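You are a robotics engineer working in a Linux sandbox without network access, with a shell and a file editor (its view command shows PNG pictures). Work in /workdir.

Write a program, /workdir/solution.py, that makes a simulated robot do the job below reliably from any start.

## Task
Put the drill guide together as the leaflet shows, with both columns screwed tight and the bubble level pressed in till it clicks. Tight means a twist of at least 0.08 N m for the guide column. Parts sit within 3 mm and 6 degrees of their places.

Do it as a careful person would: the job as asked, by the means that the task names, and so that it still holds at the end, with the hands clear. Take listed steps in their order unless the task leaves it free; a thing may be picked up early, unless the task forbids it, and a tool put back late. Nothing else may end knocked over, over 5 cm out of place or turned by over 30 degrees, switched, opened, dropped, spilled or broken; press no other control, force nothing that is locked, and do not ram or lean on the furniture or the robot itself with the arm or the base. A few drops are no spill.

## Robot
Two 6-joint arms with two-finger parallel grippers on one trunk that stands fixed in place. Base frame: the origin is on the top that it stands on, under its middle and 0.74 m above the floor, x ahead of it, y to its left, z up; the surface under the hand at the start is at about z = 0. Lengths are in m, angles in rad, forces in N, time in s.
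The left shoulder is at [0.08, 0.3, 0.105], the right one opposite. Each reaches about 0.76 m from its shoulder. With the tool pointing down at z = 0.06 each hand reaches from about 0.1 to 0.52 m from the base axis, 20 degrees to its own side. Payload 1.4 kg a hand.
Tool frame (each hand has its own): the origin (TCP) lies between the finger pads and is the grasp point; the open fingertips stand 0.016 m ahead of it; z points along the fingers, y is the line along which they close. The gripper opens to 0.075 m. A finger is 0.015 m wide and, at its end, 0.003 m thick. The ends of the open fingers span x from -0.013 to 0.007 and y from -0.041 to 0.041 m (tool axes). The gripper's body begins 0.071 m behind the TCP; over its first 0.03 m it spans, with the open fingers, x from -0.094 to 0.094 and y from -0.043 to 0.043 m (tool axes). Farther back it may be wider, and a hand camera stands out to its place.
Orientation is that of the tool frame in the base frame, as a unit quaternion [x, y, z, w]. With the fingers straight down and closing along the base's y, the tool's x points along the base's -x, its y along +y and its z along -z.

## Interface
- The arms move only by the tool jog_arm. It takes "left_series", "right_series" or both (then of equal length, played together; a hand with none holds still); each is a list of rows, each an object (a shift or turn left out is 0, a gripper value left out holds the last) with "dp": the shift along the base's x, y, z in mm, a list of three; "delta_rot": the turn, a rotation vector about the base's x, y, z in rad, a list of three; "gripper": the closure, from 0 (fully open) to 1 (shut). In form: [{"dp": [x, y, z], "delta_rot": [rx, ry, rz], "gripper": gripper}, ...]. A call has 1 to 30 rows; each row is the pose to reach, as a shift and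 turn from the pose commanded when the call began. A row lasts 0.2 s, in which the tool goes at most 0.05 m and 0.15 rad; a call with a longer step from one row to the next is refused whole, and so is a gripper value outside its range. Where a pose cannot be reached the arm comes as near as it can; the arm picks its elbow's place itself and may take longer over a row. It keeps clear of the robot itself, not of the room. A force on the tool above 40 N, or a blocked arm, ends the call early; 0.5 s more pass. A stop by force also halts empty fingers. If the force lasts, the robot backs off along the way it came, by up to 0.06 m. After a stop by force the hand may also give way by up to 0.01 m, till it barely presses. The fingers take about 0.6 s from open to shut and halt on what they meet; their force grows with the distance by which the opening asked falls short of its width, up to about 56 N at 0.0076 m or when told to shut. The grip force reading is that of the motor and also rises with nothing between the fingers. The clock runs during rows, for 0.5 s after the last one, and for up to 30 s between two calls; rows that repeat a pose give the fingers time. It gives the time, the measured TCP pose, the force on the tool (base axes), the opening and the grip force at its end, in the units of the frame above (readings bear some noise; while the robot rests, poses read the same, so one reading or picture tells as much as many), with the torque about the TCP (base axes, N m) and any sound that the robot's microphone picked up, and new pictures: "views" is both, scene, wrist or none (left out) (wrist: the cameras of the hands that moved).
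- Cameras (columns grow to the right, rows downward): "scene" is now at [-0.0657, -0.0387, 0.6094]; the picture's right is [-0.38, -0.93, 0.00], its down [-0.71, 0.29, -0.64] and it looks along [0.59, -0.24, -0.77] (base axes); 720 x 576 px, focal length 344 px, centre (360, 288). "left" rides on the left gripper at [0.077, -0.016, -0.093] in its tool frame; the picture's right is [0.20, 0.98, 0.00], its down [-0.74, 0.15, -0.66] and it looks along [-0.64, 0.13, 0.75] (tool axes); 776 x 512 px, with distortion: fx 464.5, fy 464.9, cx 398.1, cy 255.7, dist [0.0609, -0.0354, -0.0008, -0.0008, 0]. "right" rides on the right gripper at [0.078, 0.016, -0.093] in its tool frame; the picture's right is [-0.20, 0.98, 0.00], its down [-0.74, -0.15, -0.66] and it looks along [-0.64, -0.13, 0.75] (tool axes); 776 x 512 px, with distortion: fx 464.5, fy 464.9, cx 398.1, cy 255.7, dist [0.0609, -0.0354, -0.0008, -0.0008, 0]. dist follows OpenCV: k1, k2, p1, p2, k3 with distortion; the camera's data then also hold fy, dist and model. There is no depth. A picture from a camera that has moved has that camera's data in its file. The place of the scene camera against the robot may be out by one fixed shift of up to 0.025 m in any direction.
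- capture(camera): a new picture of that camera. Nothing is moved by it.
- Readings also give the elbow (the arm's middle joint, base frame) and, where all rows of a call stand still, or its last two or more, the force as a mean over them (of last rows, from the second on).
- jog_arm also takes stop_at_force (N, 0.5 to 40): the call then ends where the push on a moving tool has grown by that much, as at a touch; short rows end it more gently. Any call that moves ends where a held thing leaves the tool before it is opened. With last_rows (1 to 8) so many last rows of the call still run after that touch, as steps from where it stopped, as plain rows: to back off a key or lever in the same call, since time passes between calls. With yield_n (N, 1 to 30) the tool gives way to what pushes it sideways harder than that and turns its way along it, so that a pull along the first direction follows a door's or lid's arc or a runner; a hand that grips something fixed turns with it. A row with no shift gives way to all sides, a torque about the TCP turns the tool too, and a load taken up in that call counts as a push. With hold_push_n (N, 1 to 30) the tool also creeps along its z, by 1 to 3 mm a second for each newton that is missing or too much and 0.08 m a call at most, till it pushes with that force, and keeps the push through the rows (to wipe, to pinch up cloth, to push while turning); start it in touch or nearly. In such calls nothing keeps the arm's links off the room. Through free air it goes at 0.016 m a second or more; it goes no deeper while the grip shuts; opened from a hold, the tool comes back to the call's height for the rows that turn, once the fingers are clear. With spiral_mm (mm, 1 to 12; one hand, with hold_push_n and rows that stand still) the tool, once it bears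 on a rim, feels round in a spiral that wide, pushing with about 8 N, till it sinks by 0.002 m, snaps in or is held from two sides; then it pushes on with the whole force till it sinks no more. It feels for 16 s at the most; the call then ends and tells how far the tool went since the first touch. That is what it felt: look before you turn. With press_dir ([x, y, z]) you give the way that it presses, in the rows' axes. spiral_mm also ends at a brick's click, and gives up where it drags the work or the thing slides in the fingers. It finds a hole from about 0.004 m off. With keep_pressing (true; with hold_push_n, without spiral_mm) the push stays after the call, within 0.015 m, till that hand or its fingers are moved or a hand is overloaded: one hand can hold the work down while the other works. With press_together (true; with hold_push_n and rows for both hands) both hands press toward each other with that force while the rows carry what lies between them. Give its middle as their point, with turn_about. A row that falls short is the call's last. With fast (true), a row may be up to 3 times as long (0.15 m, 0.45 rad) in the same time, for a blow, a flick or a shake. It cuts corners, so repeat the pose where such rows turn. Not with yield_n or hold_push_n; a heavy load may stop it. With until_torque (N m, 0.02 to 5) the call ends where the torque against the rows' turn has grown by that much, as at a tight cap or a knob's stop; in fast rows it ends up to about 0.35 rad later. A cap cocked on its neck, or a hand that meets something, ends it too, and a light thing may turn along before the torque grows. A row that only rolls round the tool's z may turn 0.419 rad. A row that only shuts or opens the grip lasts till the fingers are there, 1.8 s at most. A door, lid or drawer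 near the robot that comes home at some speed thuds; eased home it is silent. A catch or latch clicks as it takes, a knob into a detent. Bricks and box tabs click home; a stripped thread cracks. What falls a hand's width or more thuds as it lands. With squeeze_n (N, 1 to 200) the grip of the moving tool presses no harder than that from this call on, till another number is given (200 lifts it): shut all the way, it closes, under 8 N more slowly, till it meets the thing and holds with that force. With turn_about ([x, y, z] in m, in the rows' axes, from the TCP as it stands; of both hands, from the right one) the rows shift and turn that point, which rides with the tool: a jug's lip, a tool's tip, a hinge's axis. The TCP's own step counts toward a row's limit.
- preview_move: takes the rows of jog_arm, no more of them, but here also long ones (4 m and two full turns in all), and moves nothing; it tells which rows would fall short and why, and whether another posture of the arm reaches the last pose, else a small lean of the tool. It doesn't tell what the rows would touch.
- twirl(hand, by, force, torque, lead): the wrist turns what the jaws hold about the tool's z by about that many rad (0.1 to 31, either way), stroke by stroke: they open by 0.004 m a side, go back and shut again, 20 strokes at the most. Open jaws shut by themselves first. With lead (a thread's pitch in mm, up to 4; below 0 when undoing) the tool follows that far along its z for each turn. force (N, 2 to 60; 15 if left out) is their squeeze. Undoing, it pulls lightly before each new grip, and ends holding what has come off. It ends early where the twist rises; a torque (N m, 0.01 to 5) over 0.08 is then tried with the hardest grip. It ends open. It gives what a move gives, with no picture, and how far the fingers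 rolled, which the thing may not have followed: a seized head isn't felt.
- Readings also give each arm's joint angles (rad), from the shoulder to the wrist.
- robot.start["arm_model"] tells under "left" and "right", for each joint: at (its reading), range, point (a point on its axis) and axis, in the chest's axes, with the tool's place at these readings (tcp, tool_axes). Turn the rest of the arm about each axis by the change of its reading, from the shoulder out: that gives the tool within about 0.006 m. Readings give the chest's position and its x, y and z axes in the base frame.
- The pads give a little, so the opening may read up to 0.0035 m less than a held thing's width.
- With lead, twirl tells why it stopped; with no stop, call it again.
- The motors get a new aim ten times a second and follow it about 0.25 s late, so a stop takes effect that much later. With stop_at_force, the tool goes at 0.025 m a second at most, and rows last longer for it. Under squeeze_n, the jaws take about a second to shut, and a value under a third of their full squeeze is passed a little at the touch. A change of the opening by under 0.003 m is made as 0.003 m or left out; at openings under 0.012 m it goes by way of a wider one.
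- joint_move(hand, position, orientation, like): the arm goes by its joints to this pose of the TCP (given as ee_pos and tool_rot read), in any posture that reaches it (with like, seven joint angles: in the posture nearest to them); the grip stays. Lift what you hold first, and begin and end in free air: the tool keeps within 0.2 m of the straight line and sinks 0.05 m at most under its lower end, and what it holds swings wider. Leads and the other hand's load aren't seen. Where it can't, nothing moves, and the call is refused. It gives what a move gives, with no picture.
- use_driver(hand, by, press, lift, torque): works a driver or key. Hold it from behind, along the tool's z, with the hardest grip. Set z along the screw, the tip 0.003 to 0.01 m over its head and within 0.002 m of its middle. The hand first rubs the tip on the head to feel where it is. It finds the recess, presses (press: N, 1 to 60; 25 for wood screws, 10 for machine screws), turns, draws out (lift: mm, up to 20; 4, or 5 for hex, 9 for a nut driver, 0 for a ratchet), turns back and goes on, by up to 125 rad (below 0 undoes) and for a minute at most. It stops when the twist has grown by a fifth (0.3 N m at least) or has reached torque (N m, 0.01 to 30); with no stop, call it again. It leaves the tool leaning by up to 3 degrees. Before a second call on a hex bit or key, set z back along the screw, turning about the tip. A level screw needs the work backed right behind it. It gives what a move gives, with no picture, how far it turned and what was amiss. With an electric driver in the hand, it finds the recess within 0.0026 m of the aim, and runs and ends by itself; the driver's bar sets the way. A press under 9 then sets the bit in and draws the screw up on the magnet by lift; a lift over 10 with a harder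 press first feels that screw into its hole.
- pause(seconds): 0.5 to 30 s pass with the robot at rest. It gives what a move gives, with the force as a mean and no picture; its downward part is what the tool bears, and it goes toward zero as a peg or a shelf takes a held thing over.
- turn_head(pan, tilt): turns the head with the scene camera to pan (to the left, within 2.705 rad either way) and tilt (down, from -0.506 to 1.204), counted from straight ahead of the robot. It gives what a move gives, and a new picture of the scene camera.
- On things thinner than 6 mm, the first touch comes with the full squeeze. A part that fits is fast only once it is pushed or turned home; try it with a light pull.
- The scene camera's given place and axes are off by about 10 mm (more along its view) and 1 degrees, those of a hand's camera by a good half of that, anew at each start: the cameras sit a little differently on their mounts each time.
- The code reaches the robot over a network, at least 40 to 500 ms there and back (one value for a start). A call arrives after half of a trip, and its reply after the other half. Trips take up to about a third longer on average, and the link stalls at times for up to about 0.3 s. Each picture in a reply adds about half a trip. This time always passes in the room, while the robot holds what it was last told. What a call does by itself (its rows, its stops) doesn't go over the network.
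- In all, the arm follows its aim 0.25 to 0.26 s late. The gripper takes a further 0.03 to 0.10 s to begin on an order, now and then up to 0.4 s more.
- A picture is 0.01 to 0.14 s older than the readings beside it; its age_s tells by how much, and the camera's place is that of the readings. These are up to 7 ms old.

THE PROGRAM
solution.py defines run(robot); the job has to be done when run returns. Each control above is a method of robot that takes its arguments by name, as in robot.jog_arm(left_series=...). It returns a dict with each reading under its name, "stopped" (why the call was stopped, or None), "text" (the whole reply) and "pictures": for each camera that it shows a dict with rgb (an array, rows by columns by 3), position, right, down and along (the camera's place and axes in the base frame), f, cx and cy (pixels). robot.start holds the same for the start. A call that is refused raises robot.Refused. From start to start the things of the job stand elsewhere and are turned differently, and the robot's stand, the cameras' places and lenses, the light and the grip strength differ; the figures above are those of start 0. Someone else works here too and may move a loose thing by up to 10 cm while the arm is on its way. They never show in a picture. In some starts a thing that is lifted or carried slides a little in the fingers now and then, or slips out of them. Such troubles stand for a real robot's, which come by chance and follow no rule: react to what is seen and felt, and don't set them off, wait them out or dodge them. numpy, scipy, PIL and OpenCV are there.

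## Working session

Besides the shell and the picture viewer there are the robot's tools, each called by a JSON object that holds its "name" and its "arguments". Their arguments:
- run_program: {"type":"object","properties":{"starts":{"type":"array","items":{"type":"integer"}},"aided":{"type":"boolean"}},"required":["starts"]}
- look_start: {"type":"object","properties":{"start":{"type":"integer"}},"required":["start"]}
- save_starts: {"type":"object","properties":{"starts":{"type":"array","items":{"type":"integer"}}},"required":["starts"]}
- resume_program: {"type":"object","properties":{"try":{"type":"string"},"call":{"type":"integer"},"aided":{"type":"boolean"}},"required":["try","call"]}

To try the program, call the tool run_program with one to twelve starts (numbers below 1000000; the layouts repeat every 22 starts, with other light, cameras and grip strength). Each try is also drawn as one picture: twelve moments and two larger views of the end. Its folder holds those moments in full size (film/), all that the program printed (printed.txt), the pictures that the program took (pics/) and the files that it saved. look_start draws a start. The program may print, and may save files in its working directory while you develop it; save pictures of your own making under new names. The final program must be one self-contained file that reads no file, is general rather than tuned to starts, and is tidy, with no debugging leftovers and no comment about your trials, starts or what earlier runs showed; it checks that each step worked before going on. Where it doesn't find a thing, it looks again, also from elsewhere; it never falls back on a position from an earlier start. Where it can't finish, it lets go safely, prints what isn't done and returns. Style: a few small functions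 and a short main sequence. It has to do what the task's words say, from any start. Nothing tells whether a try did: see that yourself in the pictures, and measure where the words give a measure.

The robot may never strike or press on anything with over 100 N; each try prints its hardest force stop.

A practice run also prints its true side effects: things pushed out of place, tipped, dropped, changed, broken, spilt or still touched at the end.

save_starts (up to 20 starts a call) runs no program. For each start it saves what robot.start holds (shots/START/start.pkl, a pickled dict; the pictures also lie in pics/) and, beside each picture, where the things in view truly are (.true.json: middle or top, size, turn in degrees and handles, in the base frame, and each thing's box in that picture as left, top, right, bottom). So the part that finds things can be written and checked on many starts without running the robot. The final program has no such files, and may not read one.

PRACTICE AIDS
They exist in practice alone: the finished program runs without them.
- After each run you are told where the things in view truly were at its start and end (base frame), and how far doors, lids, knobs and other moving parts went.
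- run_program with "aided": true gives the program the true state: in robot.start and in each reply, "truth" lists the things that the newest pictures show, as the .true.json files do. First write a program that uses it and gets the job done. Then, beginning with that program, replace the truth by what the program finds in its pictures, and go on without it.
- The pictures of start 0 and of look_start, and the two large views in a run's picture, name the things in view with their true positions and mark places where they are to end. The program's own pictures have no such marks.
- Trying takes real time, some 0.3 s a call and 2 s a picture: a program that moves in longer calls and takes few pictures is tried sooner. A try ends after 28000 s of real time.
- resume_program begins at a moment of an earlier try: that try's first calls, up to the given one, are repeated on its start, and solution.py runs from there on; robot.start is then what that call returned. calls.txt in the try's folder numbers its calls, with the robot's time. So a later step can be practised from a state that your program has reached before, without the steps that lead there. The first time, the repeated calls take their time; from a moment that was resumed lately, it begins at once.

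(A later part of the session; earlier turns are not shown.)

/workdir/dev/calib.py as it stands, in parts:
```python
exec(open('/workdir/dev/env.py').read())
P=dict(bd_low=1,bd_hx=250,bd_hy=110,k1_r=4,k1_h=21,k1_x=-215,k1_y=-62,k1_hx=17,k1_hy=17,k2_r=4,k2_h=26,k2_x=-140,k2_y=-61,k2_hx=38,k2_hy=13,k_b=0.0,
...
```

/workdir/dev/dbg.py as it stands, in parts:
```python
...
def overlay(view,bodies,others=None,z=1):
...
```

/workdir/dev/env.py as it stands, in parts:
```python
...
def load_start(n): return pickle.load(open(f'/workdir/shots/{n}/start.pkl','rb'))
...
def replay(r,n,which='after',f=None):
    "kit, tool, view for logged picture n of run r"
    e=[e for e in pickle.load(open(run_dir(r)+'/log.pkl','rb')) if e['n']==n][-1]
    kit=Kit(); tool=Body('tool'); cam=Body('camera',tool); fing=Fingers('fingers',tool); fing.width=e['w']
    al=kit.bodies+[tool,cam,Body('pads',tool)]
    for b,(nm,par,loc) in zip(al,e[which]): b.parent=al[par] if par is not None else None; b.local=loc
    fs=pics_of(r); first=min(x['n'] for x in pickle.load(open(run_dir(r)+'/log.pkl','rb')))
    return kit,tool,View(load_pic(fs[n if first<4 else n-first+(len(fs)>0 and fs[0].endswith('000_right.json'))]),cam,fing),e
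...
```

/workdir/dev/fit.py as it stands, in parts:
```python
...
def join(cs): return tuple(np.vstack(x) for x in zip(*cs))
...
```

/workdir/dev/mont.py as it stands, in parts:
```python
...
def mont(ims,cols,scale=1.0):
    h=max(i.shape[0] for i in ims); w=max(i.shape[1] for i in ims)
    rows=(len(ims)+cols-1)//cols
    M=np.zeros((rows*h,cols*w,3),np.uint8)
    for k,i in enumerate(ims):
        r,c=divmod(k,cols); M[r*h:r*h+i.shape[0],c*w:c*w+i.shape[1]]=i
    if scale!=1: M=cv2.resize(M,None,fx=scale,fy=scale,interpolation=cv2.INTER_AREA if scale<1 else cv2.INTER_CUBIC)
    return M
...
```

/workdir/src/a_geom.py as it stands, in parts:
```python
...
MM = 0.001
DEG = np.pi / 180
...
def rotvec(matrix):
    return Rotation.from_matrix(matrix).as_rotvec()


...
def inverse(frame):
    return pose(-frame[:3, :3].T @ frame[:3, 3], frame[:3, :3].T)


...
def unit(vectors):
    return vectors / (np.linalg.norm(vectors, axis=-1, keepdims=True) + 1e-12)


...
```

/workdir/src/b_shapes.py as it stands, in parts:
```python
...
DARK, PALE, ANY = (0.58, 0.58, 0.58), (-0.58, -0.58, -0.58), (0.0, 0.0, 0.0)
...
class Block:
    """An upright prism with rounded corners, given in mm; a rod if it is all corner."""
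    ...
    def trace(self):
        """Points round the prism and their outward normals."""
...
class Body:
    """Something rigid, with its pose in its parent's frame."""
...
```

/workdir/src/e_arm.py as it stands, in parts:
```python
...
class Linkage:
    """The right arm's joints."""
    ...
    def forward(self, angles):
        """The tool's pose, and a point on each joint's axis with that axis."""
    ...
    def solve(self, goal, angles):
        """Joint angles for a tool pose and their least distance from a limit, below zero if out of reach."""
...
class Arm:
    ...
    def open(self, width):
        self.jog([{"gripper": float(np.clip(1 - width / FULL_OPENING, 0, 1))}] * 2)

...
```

```bash
cd /workdir && for s in 13 21; do echo "--- $s"; tail -19 runs/021_start$s/trace.txt | cut -c1-230; done
```

```text
--- 13
  [140] t166 n3 dp[-0.5  1.2 25.4] dr[ 0.5  0.7 -0.1]  -> [ 404.8 -128.8   83.6] F[-0.8 -0.2 -0.9] M[ 0.01 -0.02 -0.04] w4.1 gf0.1
  [141] t168 n2 dp[0 0 0] dr[0. 0. 0.] g0.33  -> [ 404.5 -128.4   83.8] F[-1.3  0.2 -0.3] M[-0.04 -0.01 -0.01] w49.6 gf0.0
  pic57 press_level tcp[ 404.8 -132.1   82.7] off[ 0.3 -3.7 -1.1] sk[-2.7  2.8  3.3] boar17/0.94 base201/0.77 bush72/0.97 pin54/0.81 leve36/0.86 spri24/0.75 carr136/0.99 stan60/1.00
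      level [  0.  -34.   24.7] r[0. 0. 0.] le level [ 411. -137.   44.] y6.0 t0
== pick carriage Seat(at=(85, -105), mouth=0, rest=0, home=0)
      yaw 0.62 0.0
      yaw 0.62 0.0
  [143] preview_move every row is in reach
   grasp az -3 lean 32 cpu 0.0
  [144] t170 n2 dp[0 0 0] dr[0. 0. 0.] g0.25  -> [ 404.6 -128.4   83.9] F[0.4 0.2 0.2] M[-0.03  0.03 -0.01] w55.9 gf0.2
   route [array([ 499., -175.,  148.]), array([ 502., -147.,   47.])] cpu 0.3
  [145] t173 n11 dp[ 94.  -43.2  65.1] dr[ 22.7 -20.6 -60.3]  -> [ 498.  -170.9  148.1] F[4.  1.5 1.4] M[-0.04  0.02  0.05] w55.9 gf0.2
  [146] t175 n6 dp[  3.8  27.5 -99.9] dr[  0.6  -2.3 -16.6]  -> [ 503.2 -143.4   49.2] F[-0.6 -0.2  0.4] M[ 0.    0.04 -0.01] w55.9 gf0.0
  pic58 pick tcp[ 506.2 -150.1   45.5] off[ 3.  -6.7 -3.7] sk[-3.2  3.2  2.4] boar45/0.49 base70/0.37 carr235/0.29 stan50/0.56
  [148] t177 n3 dp[17.8  1.7 -5.4] dr[ 0.8 -0.2  0.7]  -> [ 518.6 -142.4   43.1] F[-3.2 -0.8 -0.4] M[0.02 0.   0.01] w55.9 gf0.0
  pic59 pick tcp[ 520.4 -149.5   38.5] off[ 1.8 -7.1 -4.6] sk[-2.8  3.7  2.2] boar39/0.54 base65/0.09 carr206/0.40 stan54/0.46
  [150] t179 n4 dp[24.4  1.  -4.9] dr[-0.8 -0.4  0.9]  -> [ 543.3 -140.6   39.4] F[-3.8 -0.5  0.4] M[0.   0.01 0.  ] w55.9 gf0.0
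  pic60 pick tcp[ 544.5 -147.9   34.6] off[ 1.2 -7.3 -4.8] sk[-2.8  3.8  2.2] boar33/0.58 base43/0.12 carr204/0.40 stan61/0.30
TROUBLE the carriage is not where it was
--- 21
      carriage [  84.  -105.2   -0. ] r[0. 0. 0.] carriage [ 487. -198.   24.] y-3.0 t0
  [175] t174 n4 dp[-23.9   2.6   6.8] dr[0. 0. 0.]  -> [ 408.4 -185.6   59.7] F[3.  0.7 0.2] M[0.03 0.03 0.05] w55.9 gf0.0
  pic71 let_go tcp[ 404.3 -184.7   51.5] off[-4.1  0.9 -8.2] sk[-2.4  2.5 -5.4] boar27/1.00 base117/0.79 leve35/1.00 carr256/0.86 stan49/0.90
      carriage [  84.2 -105.2   -0. ] r[ 0.   0.  -0.1] carriage [ 487. -198.   24.] y-3.0 t0
== pick column Seat(at=(48, 0), mouth=41.7, rest=36, home=30.1)
      yaw 0.96 70.0
      yaw 0.98 70.0
      yaw 0.98 80.0
  [177] preview_move every row is in reach
   grasp az 70 lean 22 cpu 0.5
  [178] t176 n2 dp[0 0 0] dr[0. 0. 0.] g0.55  -> [ 408.1 -185.7   59.2] F[ 2.3 -0.5 -0.2] M[0.02 0.03 0.03] w33.8 gf0.1
   route [array([ 256., -138.,  172.]), array([246., -76., 119.])] cpu 0.1
  [179] t178 n9 dp[-148.    46.7  121.3] dr[-5.  -0.5 52.2]  -> [ 258.4 -140.4  180.7] F[ 0.9  0.2 -0.7] M[ 0.   -0.01 -0.03] w33.8 gf0.0
  [180] t180 n5 dp[ -7.8  63.1 -53.7] dr[-8.6  5.1 24.2]  -> [251.1 -75.1 127.4] F[-0.9 -1.1 -1.3] M[ 0.01  0.01 -0.03] w33.8 gf0.1
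  pic72 pick tcp[240.6 -73.9 129.6] off[-10.5   1.2   2.2] sk[-7.   0.5 -6.6] boar66/0.41 base186/0.35 bush72/0.49 pin54/0.65 pin54/0.24 leve13/0.00 colu178/0.24 colu154/0.55 spri77/0.23 spri28/0.18
  [182] t182 n4 dp[ 14.5  15.7 -21.5] dr[4.4 2.  1.2]  -> [264.8 -61.4 107.6] F[-1.1 -0.3  1. ] M[ 0.    0.   -0.02] w33.8 gf0.4
     REFIT base [-7.4  0.  -0. ] r[-0.  -0.   0.3] [116.    0.4] [115.     0.58]
  pic73 pick tcp[253.9 -58.7 103.9] off[-10.9   2.7  -3.7] sk[-6.6  0.7 -5.3] boar31/0.71 base109/0.33 bush45/0.09 pin54/0.69 pin55/0.42 colu151/0.21 colu125/0.46 spri64/0.25 spri22/0.14
TROUBLE the column is not where it was
```

```bash
cd /workdir && cat > /tmp/a.py <<'E'
exec(open('/workdir/dev/env.py').read())
ims=[]
for r,n in (('021_start13',58),('021_start21',72)):
    for which in ('before','after'):
        kit,tool,view,e=replay(r,n,which)
        ims.append(overlay(view,kit.bodies))
cv2.imwrite('/tmp/m.jpg',mont(ims,2))
E
python /tmp/a.py
```

```text
(no output)
```

View /tmp/m.jpg

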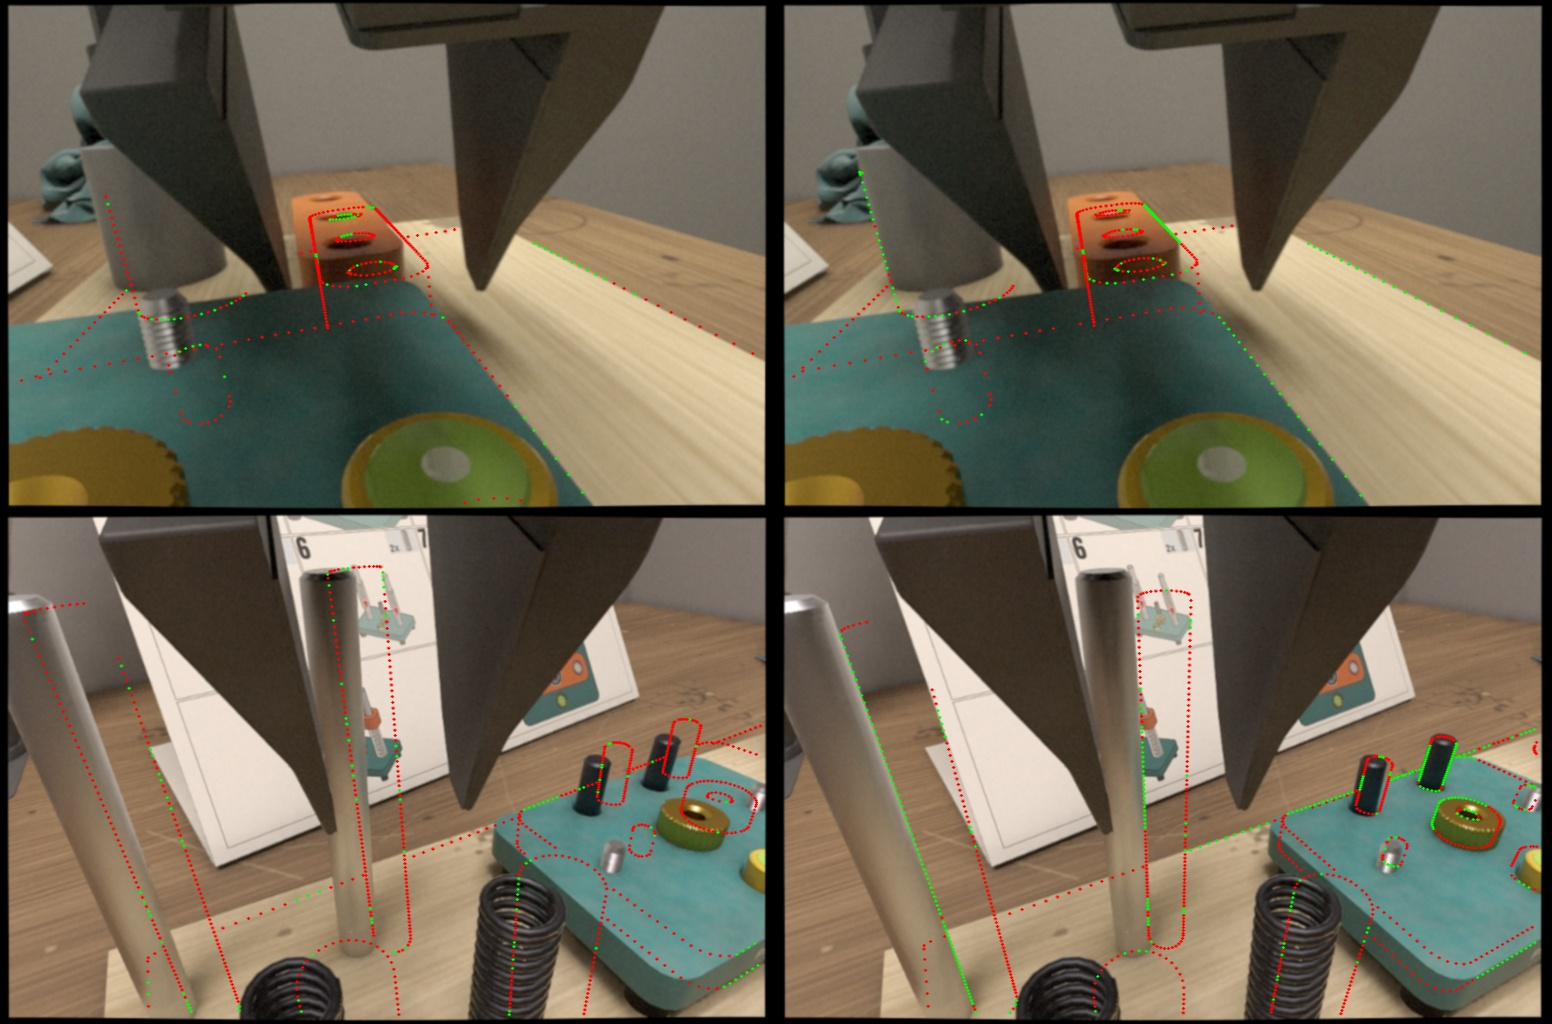

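```bash
cd /workdir && cat > dev/errmodel.py <<'E'
exec(open('/workdir/dev/env.py').read())
def load(d):
    L=pickle.load(open(d+'/log.pkl','rb')); tr_=open(d+'/trace.txt').read().split('\n')
    no=int(d.split('start')[-1]); lk=Linkage(load_start(no%22 if no>23 else no)); out=[]
    sup={}
    for l in tr_:
        if l.startswith('  pic'):
            w=l.split(); n=int(w[0][3:]); s=[(int(''.join(c for c in x.split('/')[0] if c.isdigit())),float(x.split('/')[1])) for x in w if '/' in x and not x.startswith('spin')]
            sup[n]=(sum(a*b for a,b in s),sum(a for a,b in s))
    for e in L:
        T=[x for x in e['after'] if x[0]=='tool'][0][2]; B=e['after'][0][2]
        out.append(dict(n=e['n'],q=e['q'],read=e['read'],T=T,B=B,sup=sup[e['n']],tag=e['tag']))
    B=out[-1]['B']
    for o in out: o['T']=B@inverse(o['B'])@o['T']
    return lk,out
def twist(o): return np.r_[o['T'][:3,3]-o['read'][:3,3],rotvec(o['T'][:3,:3]@o['read'][:3,:3].T)]
def feats(lk,q,kind):
    tool,pts,ax=lk.forward(q); p=tool[:3,3]; R=tool[:3,:3]
    J=np.r_[np.cross(ax,p-pts).T,ax.T]; F=[J*kind['joint']*DEG]
    E=np.eye(3); Z=np.zeros((3,3))
    F.append(np.r_[E,Z]*kind['shift']*MM)
    F.append(np.r_[np.cross(E,p-(0.4,-0.13,0)).T,E]*np.array([kind['tilt'],kind['tilt'],kind['yaw']])*DEG)
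    F.append(np.r_[R,Z]*kind['tshift']*MM); F.append(np.r_[Z,R]*kind['tturn']*DEG)
    F.append(J*(q-lk.zero)*kind['scale']*DEG)
    g=-(np.cross(ax,p-pts)[:,2]); F.append(J*g/0.3*kind['sag']*DEG)
    F.append(J*np.sin(2*q)*kind['sin']*DEG);F.append(J*np.cos(2*q)*kind['sin']*DEG)
    F.append(np.r_[unit(np.diff(pts[1:4],axis=0)).T,np.zeros((3,2))]*kind['len']*MM)
    return np.hstack(F)
def evaluate(D,kind,keep=0.0,show=False):
    errs=[];old=[]
    for name,(lk,O) in D.items():
        n=feats(lk,O[0]['q'],kind).shape[1]; A=np.eye(n); b=np.zeros(n); w=np.zeros(n); prev=None; res=np.zeros(6); row=[]
        W=1/np.array([2*MM]*3+[.6*DEG]*3)
        for o in O:
            F=feats(lk,o['q'],kind); y=twist(o); good=o['sup'][0]>0.6*o['sup'][1] and o['sup'][0]>100
            if prev is not None and o['n']>5 and good and np.abs(o['q']-prev['q']).max()>0.35:
                e=F@w+keep*res-y; errs.append(e); old.append(twist(prev)-y); row.append(f"{np.linalg.norm(old[-1][:3])/MM:.0f}>{np.linalg.norm(e[:3])/MM:.0f}")
            if good:
                k=1 if prev is None else min(1,np.abs(o['q']-prev['q']).max()/0.3+0.05)
                A+=k*(F*W[:,None]).T@(F*W[:,None]); b+=k*(F*W[:,None]).T@(y*W); w=np.linalg.solve(A,b); res=y-F@w; prev=o
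        if show: print(name,*row)
    f=lambda E:(lambda p,r:f"mm rms {np.sqrt((p**2).mean()):.2f} p95 {np.percentile(p,95):.1f} max {p.max():.1f} deg rms {np.sqrt((r**2).mean()):.2f} max {r.max():.1f}")(np.linalg.norm(np.array(E)[:,:3],axis=1)/MM,np.linalg.norm(np.array(E)[:,3:],axis=1)/DEG)
    return f(errs),f(old)
if __name__=='__main__':
    D={d[14:]:load(d) for d in sorted(glob.glob('/workdir/runs/019*')+glob.glob('/workdir/runs/021*'))}
    base=dict(joint=2,shift=4,tilt=.3,yaw=1.5,tshift=2,tturn=.5,scale=0,sag=0,sin=0,len=0)
    print('old',evaluate(D,base)[1])
    for ch in ({},dict(scale=1),dict(sag=1),dict(sin=.5),dict(len=2),dict(tshift=5,tturn=2),dict(tilt=2),dict(scale=1,sag=1,len=2),dict(joint=0,tshift=5,tturn=2,tilt=2)):
        print(ch,evaluate(D,{**base,**ch})[0],'| keep.5',evaluate(D,{**base,**ch},.5)[0])
E
python dev/errmodel.py
```

```text
old mm rms 4.61 p95 8.8 max 12.3 deg rms 1.20 max 6.3
{} mm rms 1.78 p95 3.4 max 6.4 deg rms 0.44 max 1.5 | keep.5 mm rms 1.72 p95 3.2 max 6.6 deg rms 0.45 max 1.5
{'scale': 1} mm rms 1.74 p95 3.3 max 6.1 deg rms 0.45 max 1.7 | keep.5 mm rms 1.70 p95 3.2 max 6.4 deg rms 0.47 max 1.7
{'sag': 1} mm rms 1.77 p95 3.2 max 6.3 deg rms 0.41 max 1.4 | keep.5 mm rms 1.72 p95 3.1 max 6.5 deg rms 0.43 max 1.4
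{'sin': 0.5} mm rms 1.72 p95 3.3 max 6.1 deg rms 0.45 max 1.6 | keep.5 mm rms 1.68 p95 3.1 max 6.4 deg rms 0.46 max 1.5
{'len': 2} mm rms 1.78 p95 3.5 max 6.4 deg rms 0.44 max 1.5 | keep.5 mm rms 1.71 p95 3.3 max 6.6 deg rms 0.45 max 1.5
{'tshift': 5, 'tturn': 2} mm rms 1.81 p95 3.3 max 6.9 deg rms 0.62 max 5.2 | keep.5 mm rms 1.77 p95 3.2 max 6.6 deg rms 0.63 max 5.1
{'tilt': 2} mm rms 1.86 p95 3.8 max 6.4 deg rms 0.42 max 1.5 | keep.5 mm rms 1.80 p95 3.7 max 6.6 deg rms 0.43 max 1.5
{'scale': 1, 'sag': 1, 'len': 2} mm rms 1.72 p95 3.2 max 6.0 deg rms 0.44 max 1.7 | keep.5 mm rms 1.66 p95 3.2 max 6.1 deg rms 0.46 max 1.7
{'joint': 0, 'tshift': 5, 'tturn': 2, 'tilt': 2} mm rms 3.59 p95 6.8 max 16.4 deg rms 1.07 max 6.2 | keep.5 mm rms 3.82 p95 7.8 max 16.9 deg rms 1.06 max 6.1
```

```bash
cd /workdir && awk '/== pick column/{c++} c==2' runs/021_start2/trace.txt | sed 's/e column \[44[^|]*//; s/e column \[ 45[^|]*//' | cut -c1-175 | sed -n 13,92p
```

```text
  pic110 pick tcp[ 169.7 -101.5  107.4] off[2.5 2.3 0.9] sk[-1.  -2.8  0.3] boar68/0.74 base81/0.85 pin35/0.97 pin54/0.96 colu163/0.91 spri60/0.80 spri66/0.91
  [337] t513 n3 dp[ 6.3 18.7 -9.3] dr[-0.1  0.2  0. ]  -> [173.5 -85.   97.7] F[-1.  -2.2 -1.3] M[ 0.03 -0.02  0.03] w34.4 gf0.0
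  pic111 pick tcp[176.4 -82.7  98.5] off[2.9 2.3 0.8] sk[-1.  -2.8  0.1] boar60/0.97 base66/0.79 pin43/1.00 colu149/0.95 spri11/0.36 spri43/0.79
  [339] t516 n4 dp[0 0 0] dr[0. 0. 0.] g1.00 squeeze_n=35 -> [173.6 -84.6  97.5] F[-0.2 -0.7 -0.9] M[ 0.01  0.01 -0.01] w15.6 gf35.7
  pic112 pick tcp[176.4 -82.2  98.4] off[2.8 2.4 0.9] sk[-1.1 -2.9  0.2] boar60/0.95 base66/0.80 pin42/0.98 colu73/0.88 spri41/0.83
      column [-225.6   35.6   -0. ] r[ 0.1  0.2 -0.1] e column [180. -77.  87.] y0.0 t0 | 
  [341] t518 n4 dp[ 0.  0. 25.] dr[0. 0. 0.]  -> [173.2 -86.1 122.2] F[ 0.5  0.4 -0.7] M[0.04 0.01 0.04] w14.0 gf35.2
  pic113 pick tcp[175.2 -83.3 122.6] off[2.  2.8 0.4] sk[-1.  -2.8  0.5] boar57/0.96 base71/0.80 pin54/0.98 colu72/0.14 spri27/0.52 spri26/0.81
     held [-226.7   33.8   24.2] r[-0.1  0.3 -0. ] e column [174. -90. 100.] y-7.0 t8 | 
     REFIT column [ 2.8 -0.1 -0.8] r[-0.3 -0.3  0.1] [71.    0.32] [70.    0.53]
     watch [-227.6   30.9   23.9] r[-0.1  0.4 -0. ] d [ 2.9 -0.2 -0.8] r[-0.1  0.   0. ] 70 0.53 SLID
== insert column Seat(at=(-48, 0), mouth=41.7, rest=36, home=30.1)
      yaw 0.98 10.0
   route [array([142., -53., 154.]), array([ 354., -116.,  158.])] cpu 0.1
  [343] t520 n4 dp[-33.5  30.   30.9] dr[ 0.3 -0.1  5.7]  -> [138.4 -56.9 152.3] F[-0.5 -0.8 -4. ] M[0.02 0.07 0.01] w14.0 gf34.4
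  [344] t523 n10 dp[214.  -61.9   5.7] dr[ 0.6 -0.5  3.5]  -> [ 354.2 -118.9  158.8] F[-2.1 -1.7 -3.1] M[ 0.01 -0.02 -0.01] w13.8 gf34.5
  pic114 insert tcp[ 354.7 -120.1  159.9] off[ 0.5 -1.2  1.1] sk[-2.  -1.8  0.5] boar43/0.95 base67/0.99 bush59/0.97 pin54/0.89 pin24/0.83 colu178/0.89 colu69/0.58 stan62/1.00
     held [-48.8  -5.1  61.1] r[-0.7  1.2  9.3] e column [ 355. -125.  137.] y2.0 t7 | 
     REFIT column [ 8.3  0.1 -3.4] r[-0.3 -6.   0.1] [69.    0.55] [76.    0.83]
     watch [-49.7  -6.3  61.5] r[5.4 0.1 9.2] d [ 8.4  0.  -3.4] r[-0.5 -6.1  0.2] 76 0.83 SLID
  [346] t525 n4 dp[  1.   14.4 -17.1] dr[-5.3 -0.5  0.5]  -> [ 355.1 -103.1  142.9] F[2.6 0.4 3.9] M[-0.02  0.22  0.01] w13.8 gf34.7
  pic115 insert tcp[ 356.1 -104.2  144.5] off[ 1.  -1.1  1.6] sk[-1.8 -1.8  0.6] boar44/0.98 base68/1.00 bush59/0.95 pin54/0.91 pin23/0.91 colu149/0.99 colu77/0.56 stan49/1.00
     held [-46.6   2.5  46.4] r[ 0.6 -0.4 10. ] e column [ 356. -112.  122.] y3.0 t0 | 
  [348] t526 n2 dp[-0.6 -1.1 -1.2] dr[-0.4  0.3 -0.2]  -> [ 355.6 -103.6  142.8] F[-0.9 -0.5  2.9] M[ 0.05 -0.1   0.05] w13.8 gf34.0
  pic116 insert tcp[ 356.2 -104.2  144.5] off[ 0.6 -0.6  1.7] sk[-1.8 -1.9  0.7] boar43/0.98 base68/1.00 bush59/0.93 pin54/0.91 pin23/0.87 colu150/0.98 colu77/0.57 stan49/1.00
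     held [-46.7   2.3  46.4] r[ 0.5 -0.3  9.7] e column [ 356. -112.  122.] y2.0 t0 | 
  [350] t528 n2 dp[-0.7 -1.1 -1.2] dr[-0.4  0.2 -0.1]  -> [ 355.2 -103.1  142.5] F[-2.6 -1.4  1.5] M[ 0.09 -0.08 -0.02] w13.8 gf34.4
  pic117 insert tcp[ 356.1 -104.2  144.4] off[ 0.9 -1.1  1.9] sk[-1.7 -2.   0.6] boar44/0.98 base68/1.00 bush60/0.95 pin54/0.91 pin23/0.87 colu150/0.99 colu77/0.56 stan49/1.00
     held [-46.6   2.1  46.3] r[ 0.3 -0.3  9.8] e column [ 356. -112.  122.] y3.0 t0 | 
  [352] t529 n2 dp[-0.6 -1.1 -1.1] dr[-0.2  0.2 -0.1]  -> [ 355.6 -104.   142.3] F[0.7 1.1 7.4] M[-0.03  0.03  0.02] w13.8 gf34.5
  pic118 insert tcp[ 356.  -104.3  144.4] off[ 0.4 -0.3  2.1] sk[-1.7 -1.9  0.8] boar44/0.98 base68/0.99 bush60/0.95 pin54/0.91 pin23/0.87 colu150/0.97 colu77/0.53 stan49/1.00
     held [-46.7   2.1  46.3] r[ 0.3 -0.3  9.6] e column [ 356. -112.  122.] y2.0 t0 | 
  [354] t530 n2 dp[-0.6 -1.1 -1.1] dr[-0.3  0.2 -0. ]  -> [ 355.7 -104.1  141.7] F[-2.3 -1.1  6.4] M[ 0.01 -0.13  0.02] w13.8 gf34.8
  pic119 insert tcp[ 356.  -104.3  144.3] off[ 0.3 -0.2  2.6] sk[-1.7 -2.   0.7] boar44/0.98 base68/0.99 bush60/0.95 pin54/0.91 pin23/0.87 colu150/0.98 colu77/0.53 stan49/1.00
     held [-46.6   2.1  46.2] r[ 0.3 -0.4  9.6] e column [ 356. -112.  122.] y2.0 t0 | 
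  [356] t532 n2 dp[-0.6 -1.1 -1.1] dr[-0.3  0.2 -0. ]  -> [ 355.9 -105.1  141.8] F[ 1.5  1.1 11.4] M[-0.18  0.1   0.03] w13.8 gf34.4
  pic120 insert tcp[ 355.9 -104.3  144.4] off[-0.   0.8  2.6] sk[-1.6 -2.   0.8] boar43/0.98 base68/0.99 bush59/0.97 pin54/0.91 pin23/0.87 colu150/0.97 colu77/0.53 stan49/1.00
     held [-46.4   2.2  46.3] r[ 0.4 -0.5  9.6] e column [ 356. -112.  122.] y2.0 t0 | 
  [358] t534 n4 dp[-0.8 -1.5 -8.1] dr[-0.5  0.5 -0. ] stop_at_force=12 -> [ 356.1 -104.1  142.3] F[-0.9 -0.3  3.1] M[-0.01  0.01 -0.04] w14.0 gf34.0 >> stopped in row 4 (right
  pic121 insert tcp[ 356.  -104.1  144.3] off[-0.1 -0.   2. ] sk[-1.7 -2.   0.7] boar43/0.98 base65/0.97 bush58/0.98 pin54/0.91 pin22/0.86 colu151/0.98 colu76/0.33 stan52/1.00
     held [-45.5   3.   46.1] r[ 0.8 -1.2  9.5] e column [ 356. -112.  122.] y3.0 t0 | 
  [360] t536 n4 dp[ 0.  0. 16.] dr[0. 0. 0.]  -> [ 356.1 -105.1  153.5] F[ 2.2  2.  -3.6] M[0.07 0.01 0.03] w13.6 gf34.2
  pic122 insert tcp[ 355.6 -104.8  154.2] off[-0.5  0.3  0.7] sk[-1.8 -1.8  0.8] boar41/0.98 base63/1.00 bush53/0.92 pin54/0.89 pin23/0.83 colu163/0.96 colu77/0.75 stan54/1.00
     held [-47.3   1.7  56.1] r[ 0.4 -0.2  9.5] e column [ 356. -113.  132.] y3.0 t0 | 
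     watch [-47.9   0.4  56.1] r[-0.2  0.3  9.5] d [ 0.4  0.  -0.2] r[-0.2  0.7  0.1] 76 0.89 
  [362] t537 n2 dp[-0.5 -0.7 -6.9] dr[ 0.2 -0.3  0.1]  -> [ 355.4 -105.4  148.3] F[ 2.   1.7 -1.3] M[-0.02  0.06  0.01] w13.6 gf33.9
  pic123 insert tcp[ 355.1 -105.1  149.4] off[-0.3  0.3  1.1] sk[-1.7 -1.9  0.8] boar42/0.98 base66/0.98 bush57/0.95 pin54/0.89 pin23/0.91 colu160/0.97 colu76/0.88 stan52/1.00
     held [-48.1   0.2  51.3] r[-0.1  0.1  9.5] e column [ 355. -113.  127.] y3.0 t0 | 
  [364] t539 n3 dp[-0.  -0.4 -8. ] dr[ 0.1 -0.1  0.1] stop_at_force=12 -> [ 356.4 -104.5  142.5] F[2.6 2.  4.5] M[-0.07  0.16  0.  ] w13.8 gf34.3
  pic124 insert tcp[ 356.  -104.   144.5] off[-0.4  0.5  2. ] sk[-1.8 -1.9  0.7] boar42/0.98 base65/0.97 bush56/0.96 pin54/0.89 pin22/0.86 colu152/0.97 colu76/0.53 stan51/1.00
     held [-46.1   2.6  46.3] r[ 0.7 -0.8  9.4] e column [ 356. -112.  122.] y2.0 t0 | 
  [366] t540 n3 dp[-0.9 -1.5 -5.1] dr[-0.7  0.7  0.2] stop_at_force=12 -> [ 356.5 -104.   141.5] F[-1.6 -0.6 10. ] M[ 0.    0.   -0.05] w13.8 gf33.8
  pic125 insert tcp[ 356.1 -103.8  144.4] off[-0.4  0.2  2.9] sk[-1.6 -2.   0.7] boar42/0.95 base65/0.98 bush56/0.96 pin54/0.89 pin22/0.86 colu155/0.98 colu76/0.43 stan50/1.00
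     held [-45.5   3.1  46.1] r[ 0.8 -1.1  9.5] e column [ 356. -112.  122.] y3.0 t0 | 
  [368] t542 n4 dp[ 0.   0.  17.8] dr[0. 0. 0.]  -> [ 354.2 -106.3  152. ] F[ 1.8  0.7 -1.5] M[ 0.07  0.02 -0.02] w13.6 gf33.2
  pic126 insert tcp[ 354.  -106.3  153.1] off[-0.2 -0.   1.1] sk[-1.8 -1.8  0.9] boar43/0.98 base65/1.00 bush57/0.95 pin54/0.89 pin24/0.88 colu163/0.97 colu76/0.63 stan52/1.00
     held [-49.5  -1.2  55. ] r[-0.3  0.5  9.6] e column [ 354. -115.  131.] y4.0 t0 | 
     REFIT column [ 0.9  0.2 -0.4] r[-0.2  2.2  0.1] [76.    0.62] [70.    0.93]
     watch [-50.5  -4.5  55.1] r[-2.2  1.2  9.6] d [ 1.3  0.2 -0.6] r[-0.4  2.7  0.2] 70 0.93 SLID
  [370] t544 n2 dp[ 1.3  2.4 -5.6] dr[ 2.2 -1.  -0.2]  -> [ 354.6 -105.8  147.3] F[ 2.4  1.2 -1.1] M[0. 0. 0.] w13.6 gf33.0
  pic127 insert tcp[ 354.3 -105.7  148.3] off[-0.3  0.1  1. ] sk[-1.9 -1.9  0.7] boar42/0.95 base63/0.97 bush56/0.93 pin54/0.91 pin23/0.87 colu160/0.97 colu70/0.90 stan51/1.00
     held [-48.9  -1.5  50. ] r[-0.7  0.2  9.5] e column [ 355. -114.  126.] y4.0 t1 | 
  [372] t545 n2 dp[ 0.7  1.2 -0.5] dr[ 0.5 -0.1  0. ]  -> [ 354.4 -105.5  147. ] F[ 0.1 -0.7 -2.3] M[ 0.01  0.02 -0.01] w13.6 gf33.0
  pic128 insert tcp[ 354.3 -105.7  147.8] off[-0.1 -0.2  0.8] sk[-1.9 -1.9  0.7] boar42/0.95 base63/0.98 bush55/0.95 pin54/0.91 pin23/0.87 colu160/0.98 colu70/0.90 stan51/1.00
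     held [-48.7  -1.3  49.5] r[-0.6 -0.   9.6] e column [ 355. -113.  126.] y4.0 t2 | 
  [374] t547 n2 dp[ 0.7  1.2 -0.2] dr[0.4 0.  0. ]  -> [ 354.8 -105.7  146.8] F[-0.8 -0.5 -1.8] M[-0.04  0.05  0.01] w13.6 gf33.0
  pic129 insert tcp[ 354.7 -105.9  147.7] off[-0.1 -0.2  0.9] sk[-1.8 -1.9  0.7] boar41/0.95 base64/0.97 bush55/0.96 pin54/0.91 pin23/0.91 colu162/0.97 colu70/0.87 stan51/1.00
     held [-48.6  -1.2  49.3] r[-0.3  0.1  9.4] e column [ 355. -114.  125.] y3.0 t2 | 
  [376] t548 n2 dp[ 0.5  1.4 -0.1] dr[ 0.2 -0.   0.1]  -> [ 354.9 -105.3  146. ] F[ 1.4 -0.1 -2.3] M[-0.1   0.04  0.02] w13.6 gf33.2
  pic130 insert tcp[ 355.  -105.7  146.9] off[ 0.1 -0.4  0.9] sk[-1.9 -1.9  0.7] boar41/0.95 base64/0.98 bush56/0.96 pin54/0.93 pin23/0.96 colu162/0.97 colu70/0.87 stan51/1.00
     held [-48.4  -0.8  48.6] r[-0.2  0.2  9.2] e column [ 355. -114.  125.] y3.0 t2 | 
  [378] t550 n2 dp[0.2 1.3 0.4] dr[ 0.1 -0.1  0.2]  -> [ 354.4 -104.   146.2] F[ 0.2 -0.6 -2. ] M[-0.06  0.07  0.03] w13.6 gf33.2
  pic131 insert tcp[ 355.  -105.6  147. ] off[ 0.6 -1.6  0.8] sk[-1.9 -1.9  0.4] boar41/0.95 base63/0.98 bush55/0.96 pin54/0.91 pin23/0.91 colu162/0.96 colu70/0.87 stan51/1.00
     held [-48.4  -0.7  48.6] r[-0.2  0.2  9.3] e column [ 355. -113.  125.] y3.0 t1 | 
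  [380] t551 n2 dp[0.2 1.2 0.4] dr[ 0.2 -0.1  0.2]  -> [ 354.9 -103.4  146.8] F[-1.  -0.9 -2.9] M[-0.06  0.    0.  ] w13.6 gf33.0
  pic132 insert tcp[ 355.2 -104.7  147.9] off[ 0.3 -1.3  1.1] sk[-2.  -1.9  0.6] boar41/0.95 base62/1.00 bush52/0.94 pin54/0.91 pin24/0.88 colu159/0.97 colu70/0.80 stan48/1.00
     held [-48.2   0.3  49.5] r[-0.1  0.2  9.6] e column [ 356. -113.  126.] y4.0 t1 | 
  [382] t553 n4 dp[ 0.1  0.7 -8. ] dr[ 0.1 -0.2 -0. ] stop_at_force=12 -> [ 355.3 -102.7  143.1] F[-1.9 -0.8 -0.5] M[ 0.01 -0.03 -0.05] w13.6 gf33.9 >> stopped in row 4 (right
  pic133 insert tcp[ 355.9 -103.8  144.6] off[ 0.6 -1.1  1.5] sk[-1.8 -1.9  0.4] boar40/0.95 base63/1.00 bush52/0.94 pin54/0.91 pin23/0.87 colu153/0.98 colu70/0.54 stan48/1.00
     held [-46.7   1.8  46.2] r[ 0.2 -0.3  9.4] e column [ 356. -112.  122.] y4.0 t0 | 
```

```bash
cd /workdir
cat > /tmp/a.py <<'E'
exec(open('/workdir/dev/env.py').read())
ims=[]
for r,n in (('019_start7',161),('019_start7',157),('021_start0',160),('021_start12',165)):
    kit,tool,view,e=replay(r,n)
    pegs=Body('p',kit.board,np.eye(4),[Block(7,12,24,DARK,a,bevel=.8,gap=1.5) for a in ((-123,2),(-188,2))]+[Block(3,12,24,DARK,a,bevel=.5,gap=1.5) for a in ((-150,65),(-225,65))],[])
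    im=overlay(view,[pegs],kit.bodies,2); ims.append(im[600:,300:1400] if n==161 else cv2.resize(im,None,fx=.7,fy=.7))
cv2.imwrite('/tmp/m.jpg',mont(ims,2,.8))
E
python /tmp/a.py
```

```text
(no output)
```

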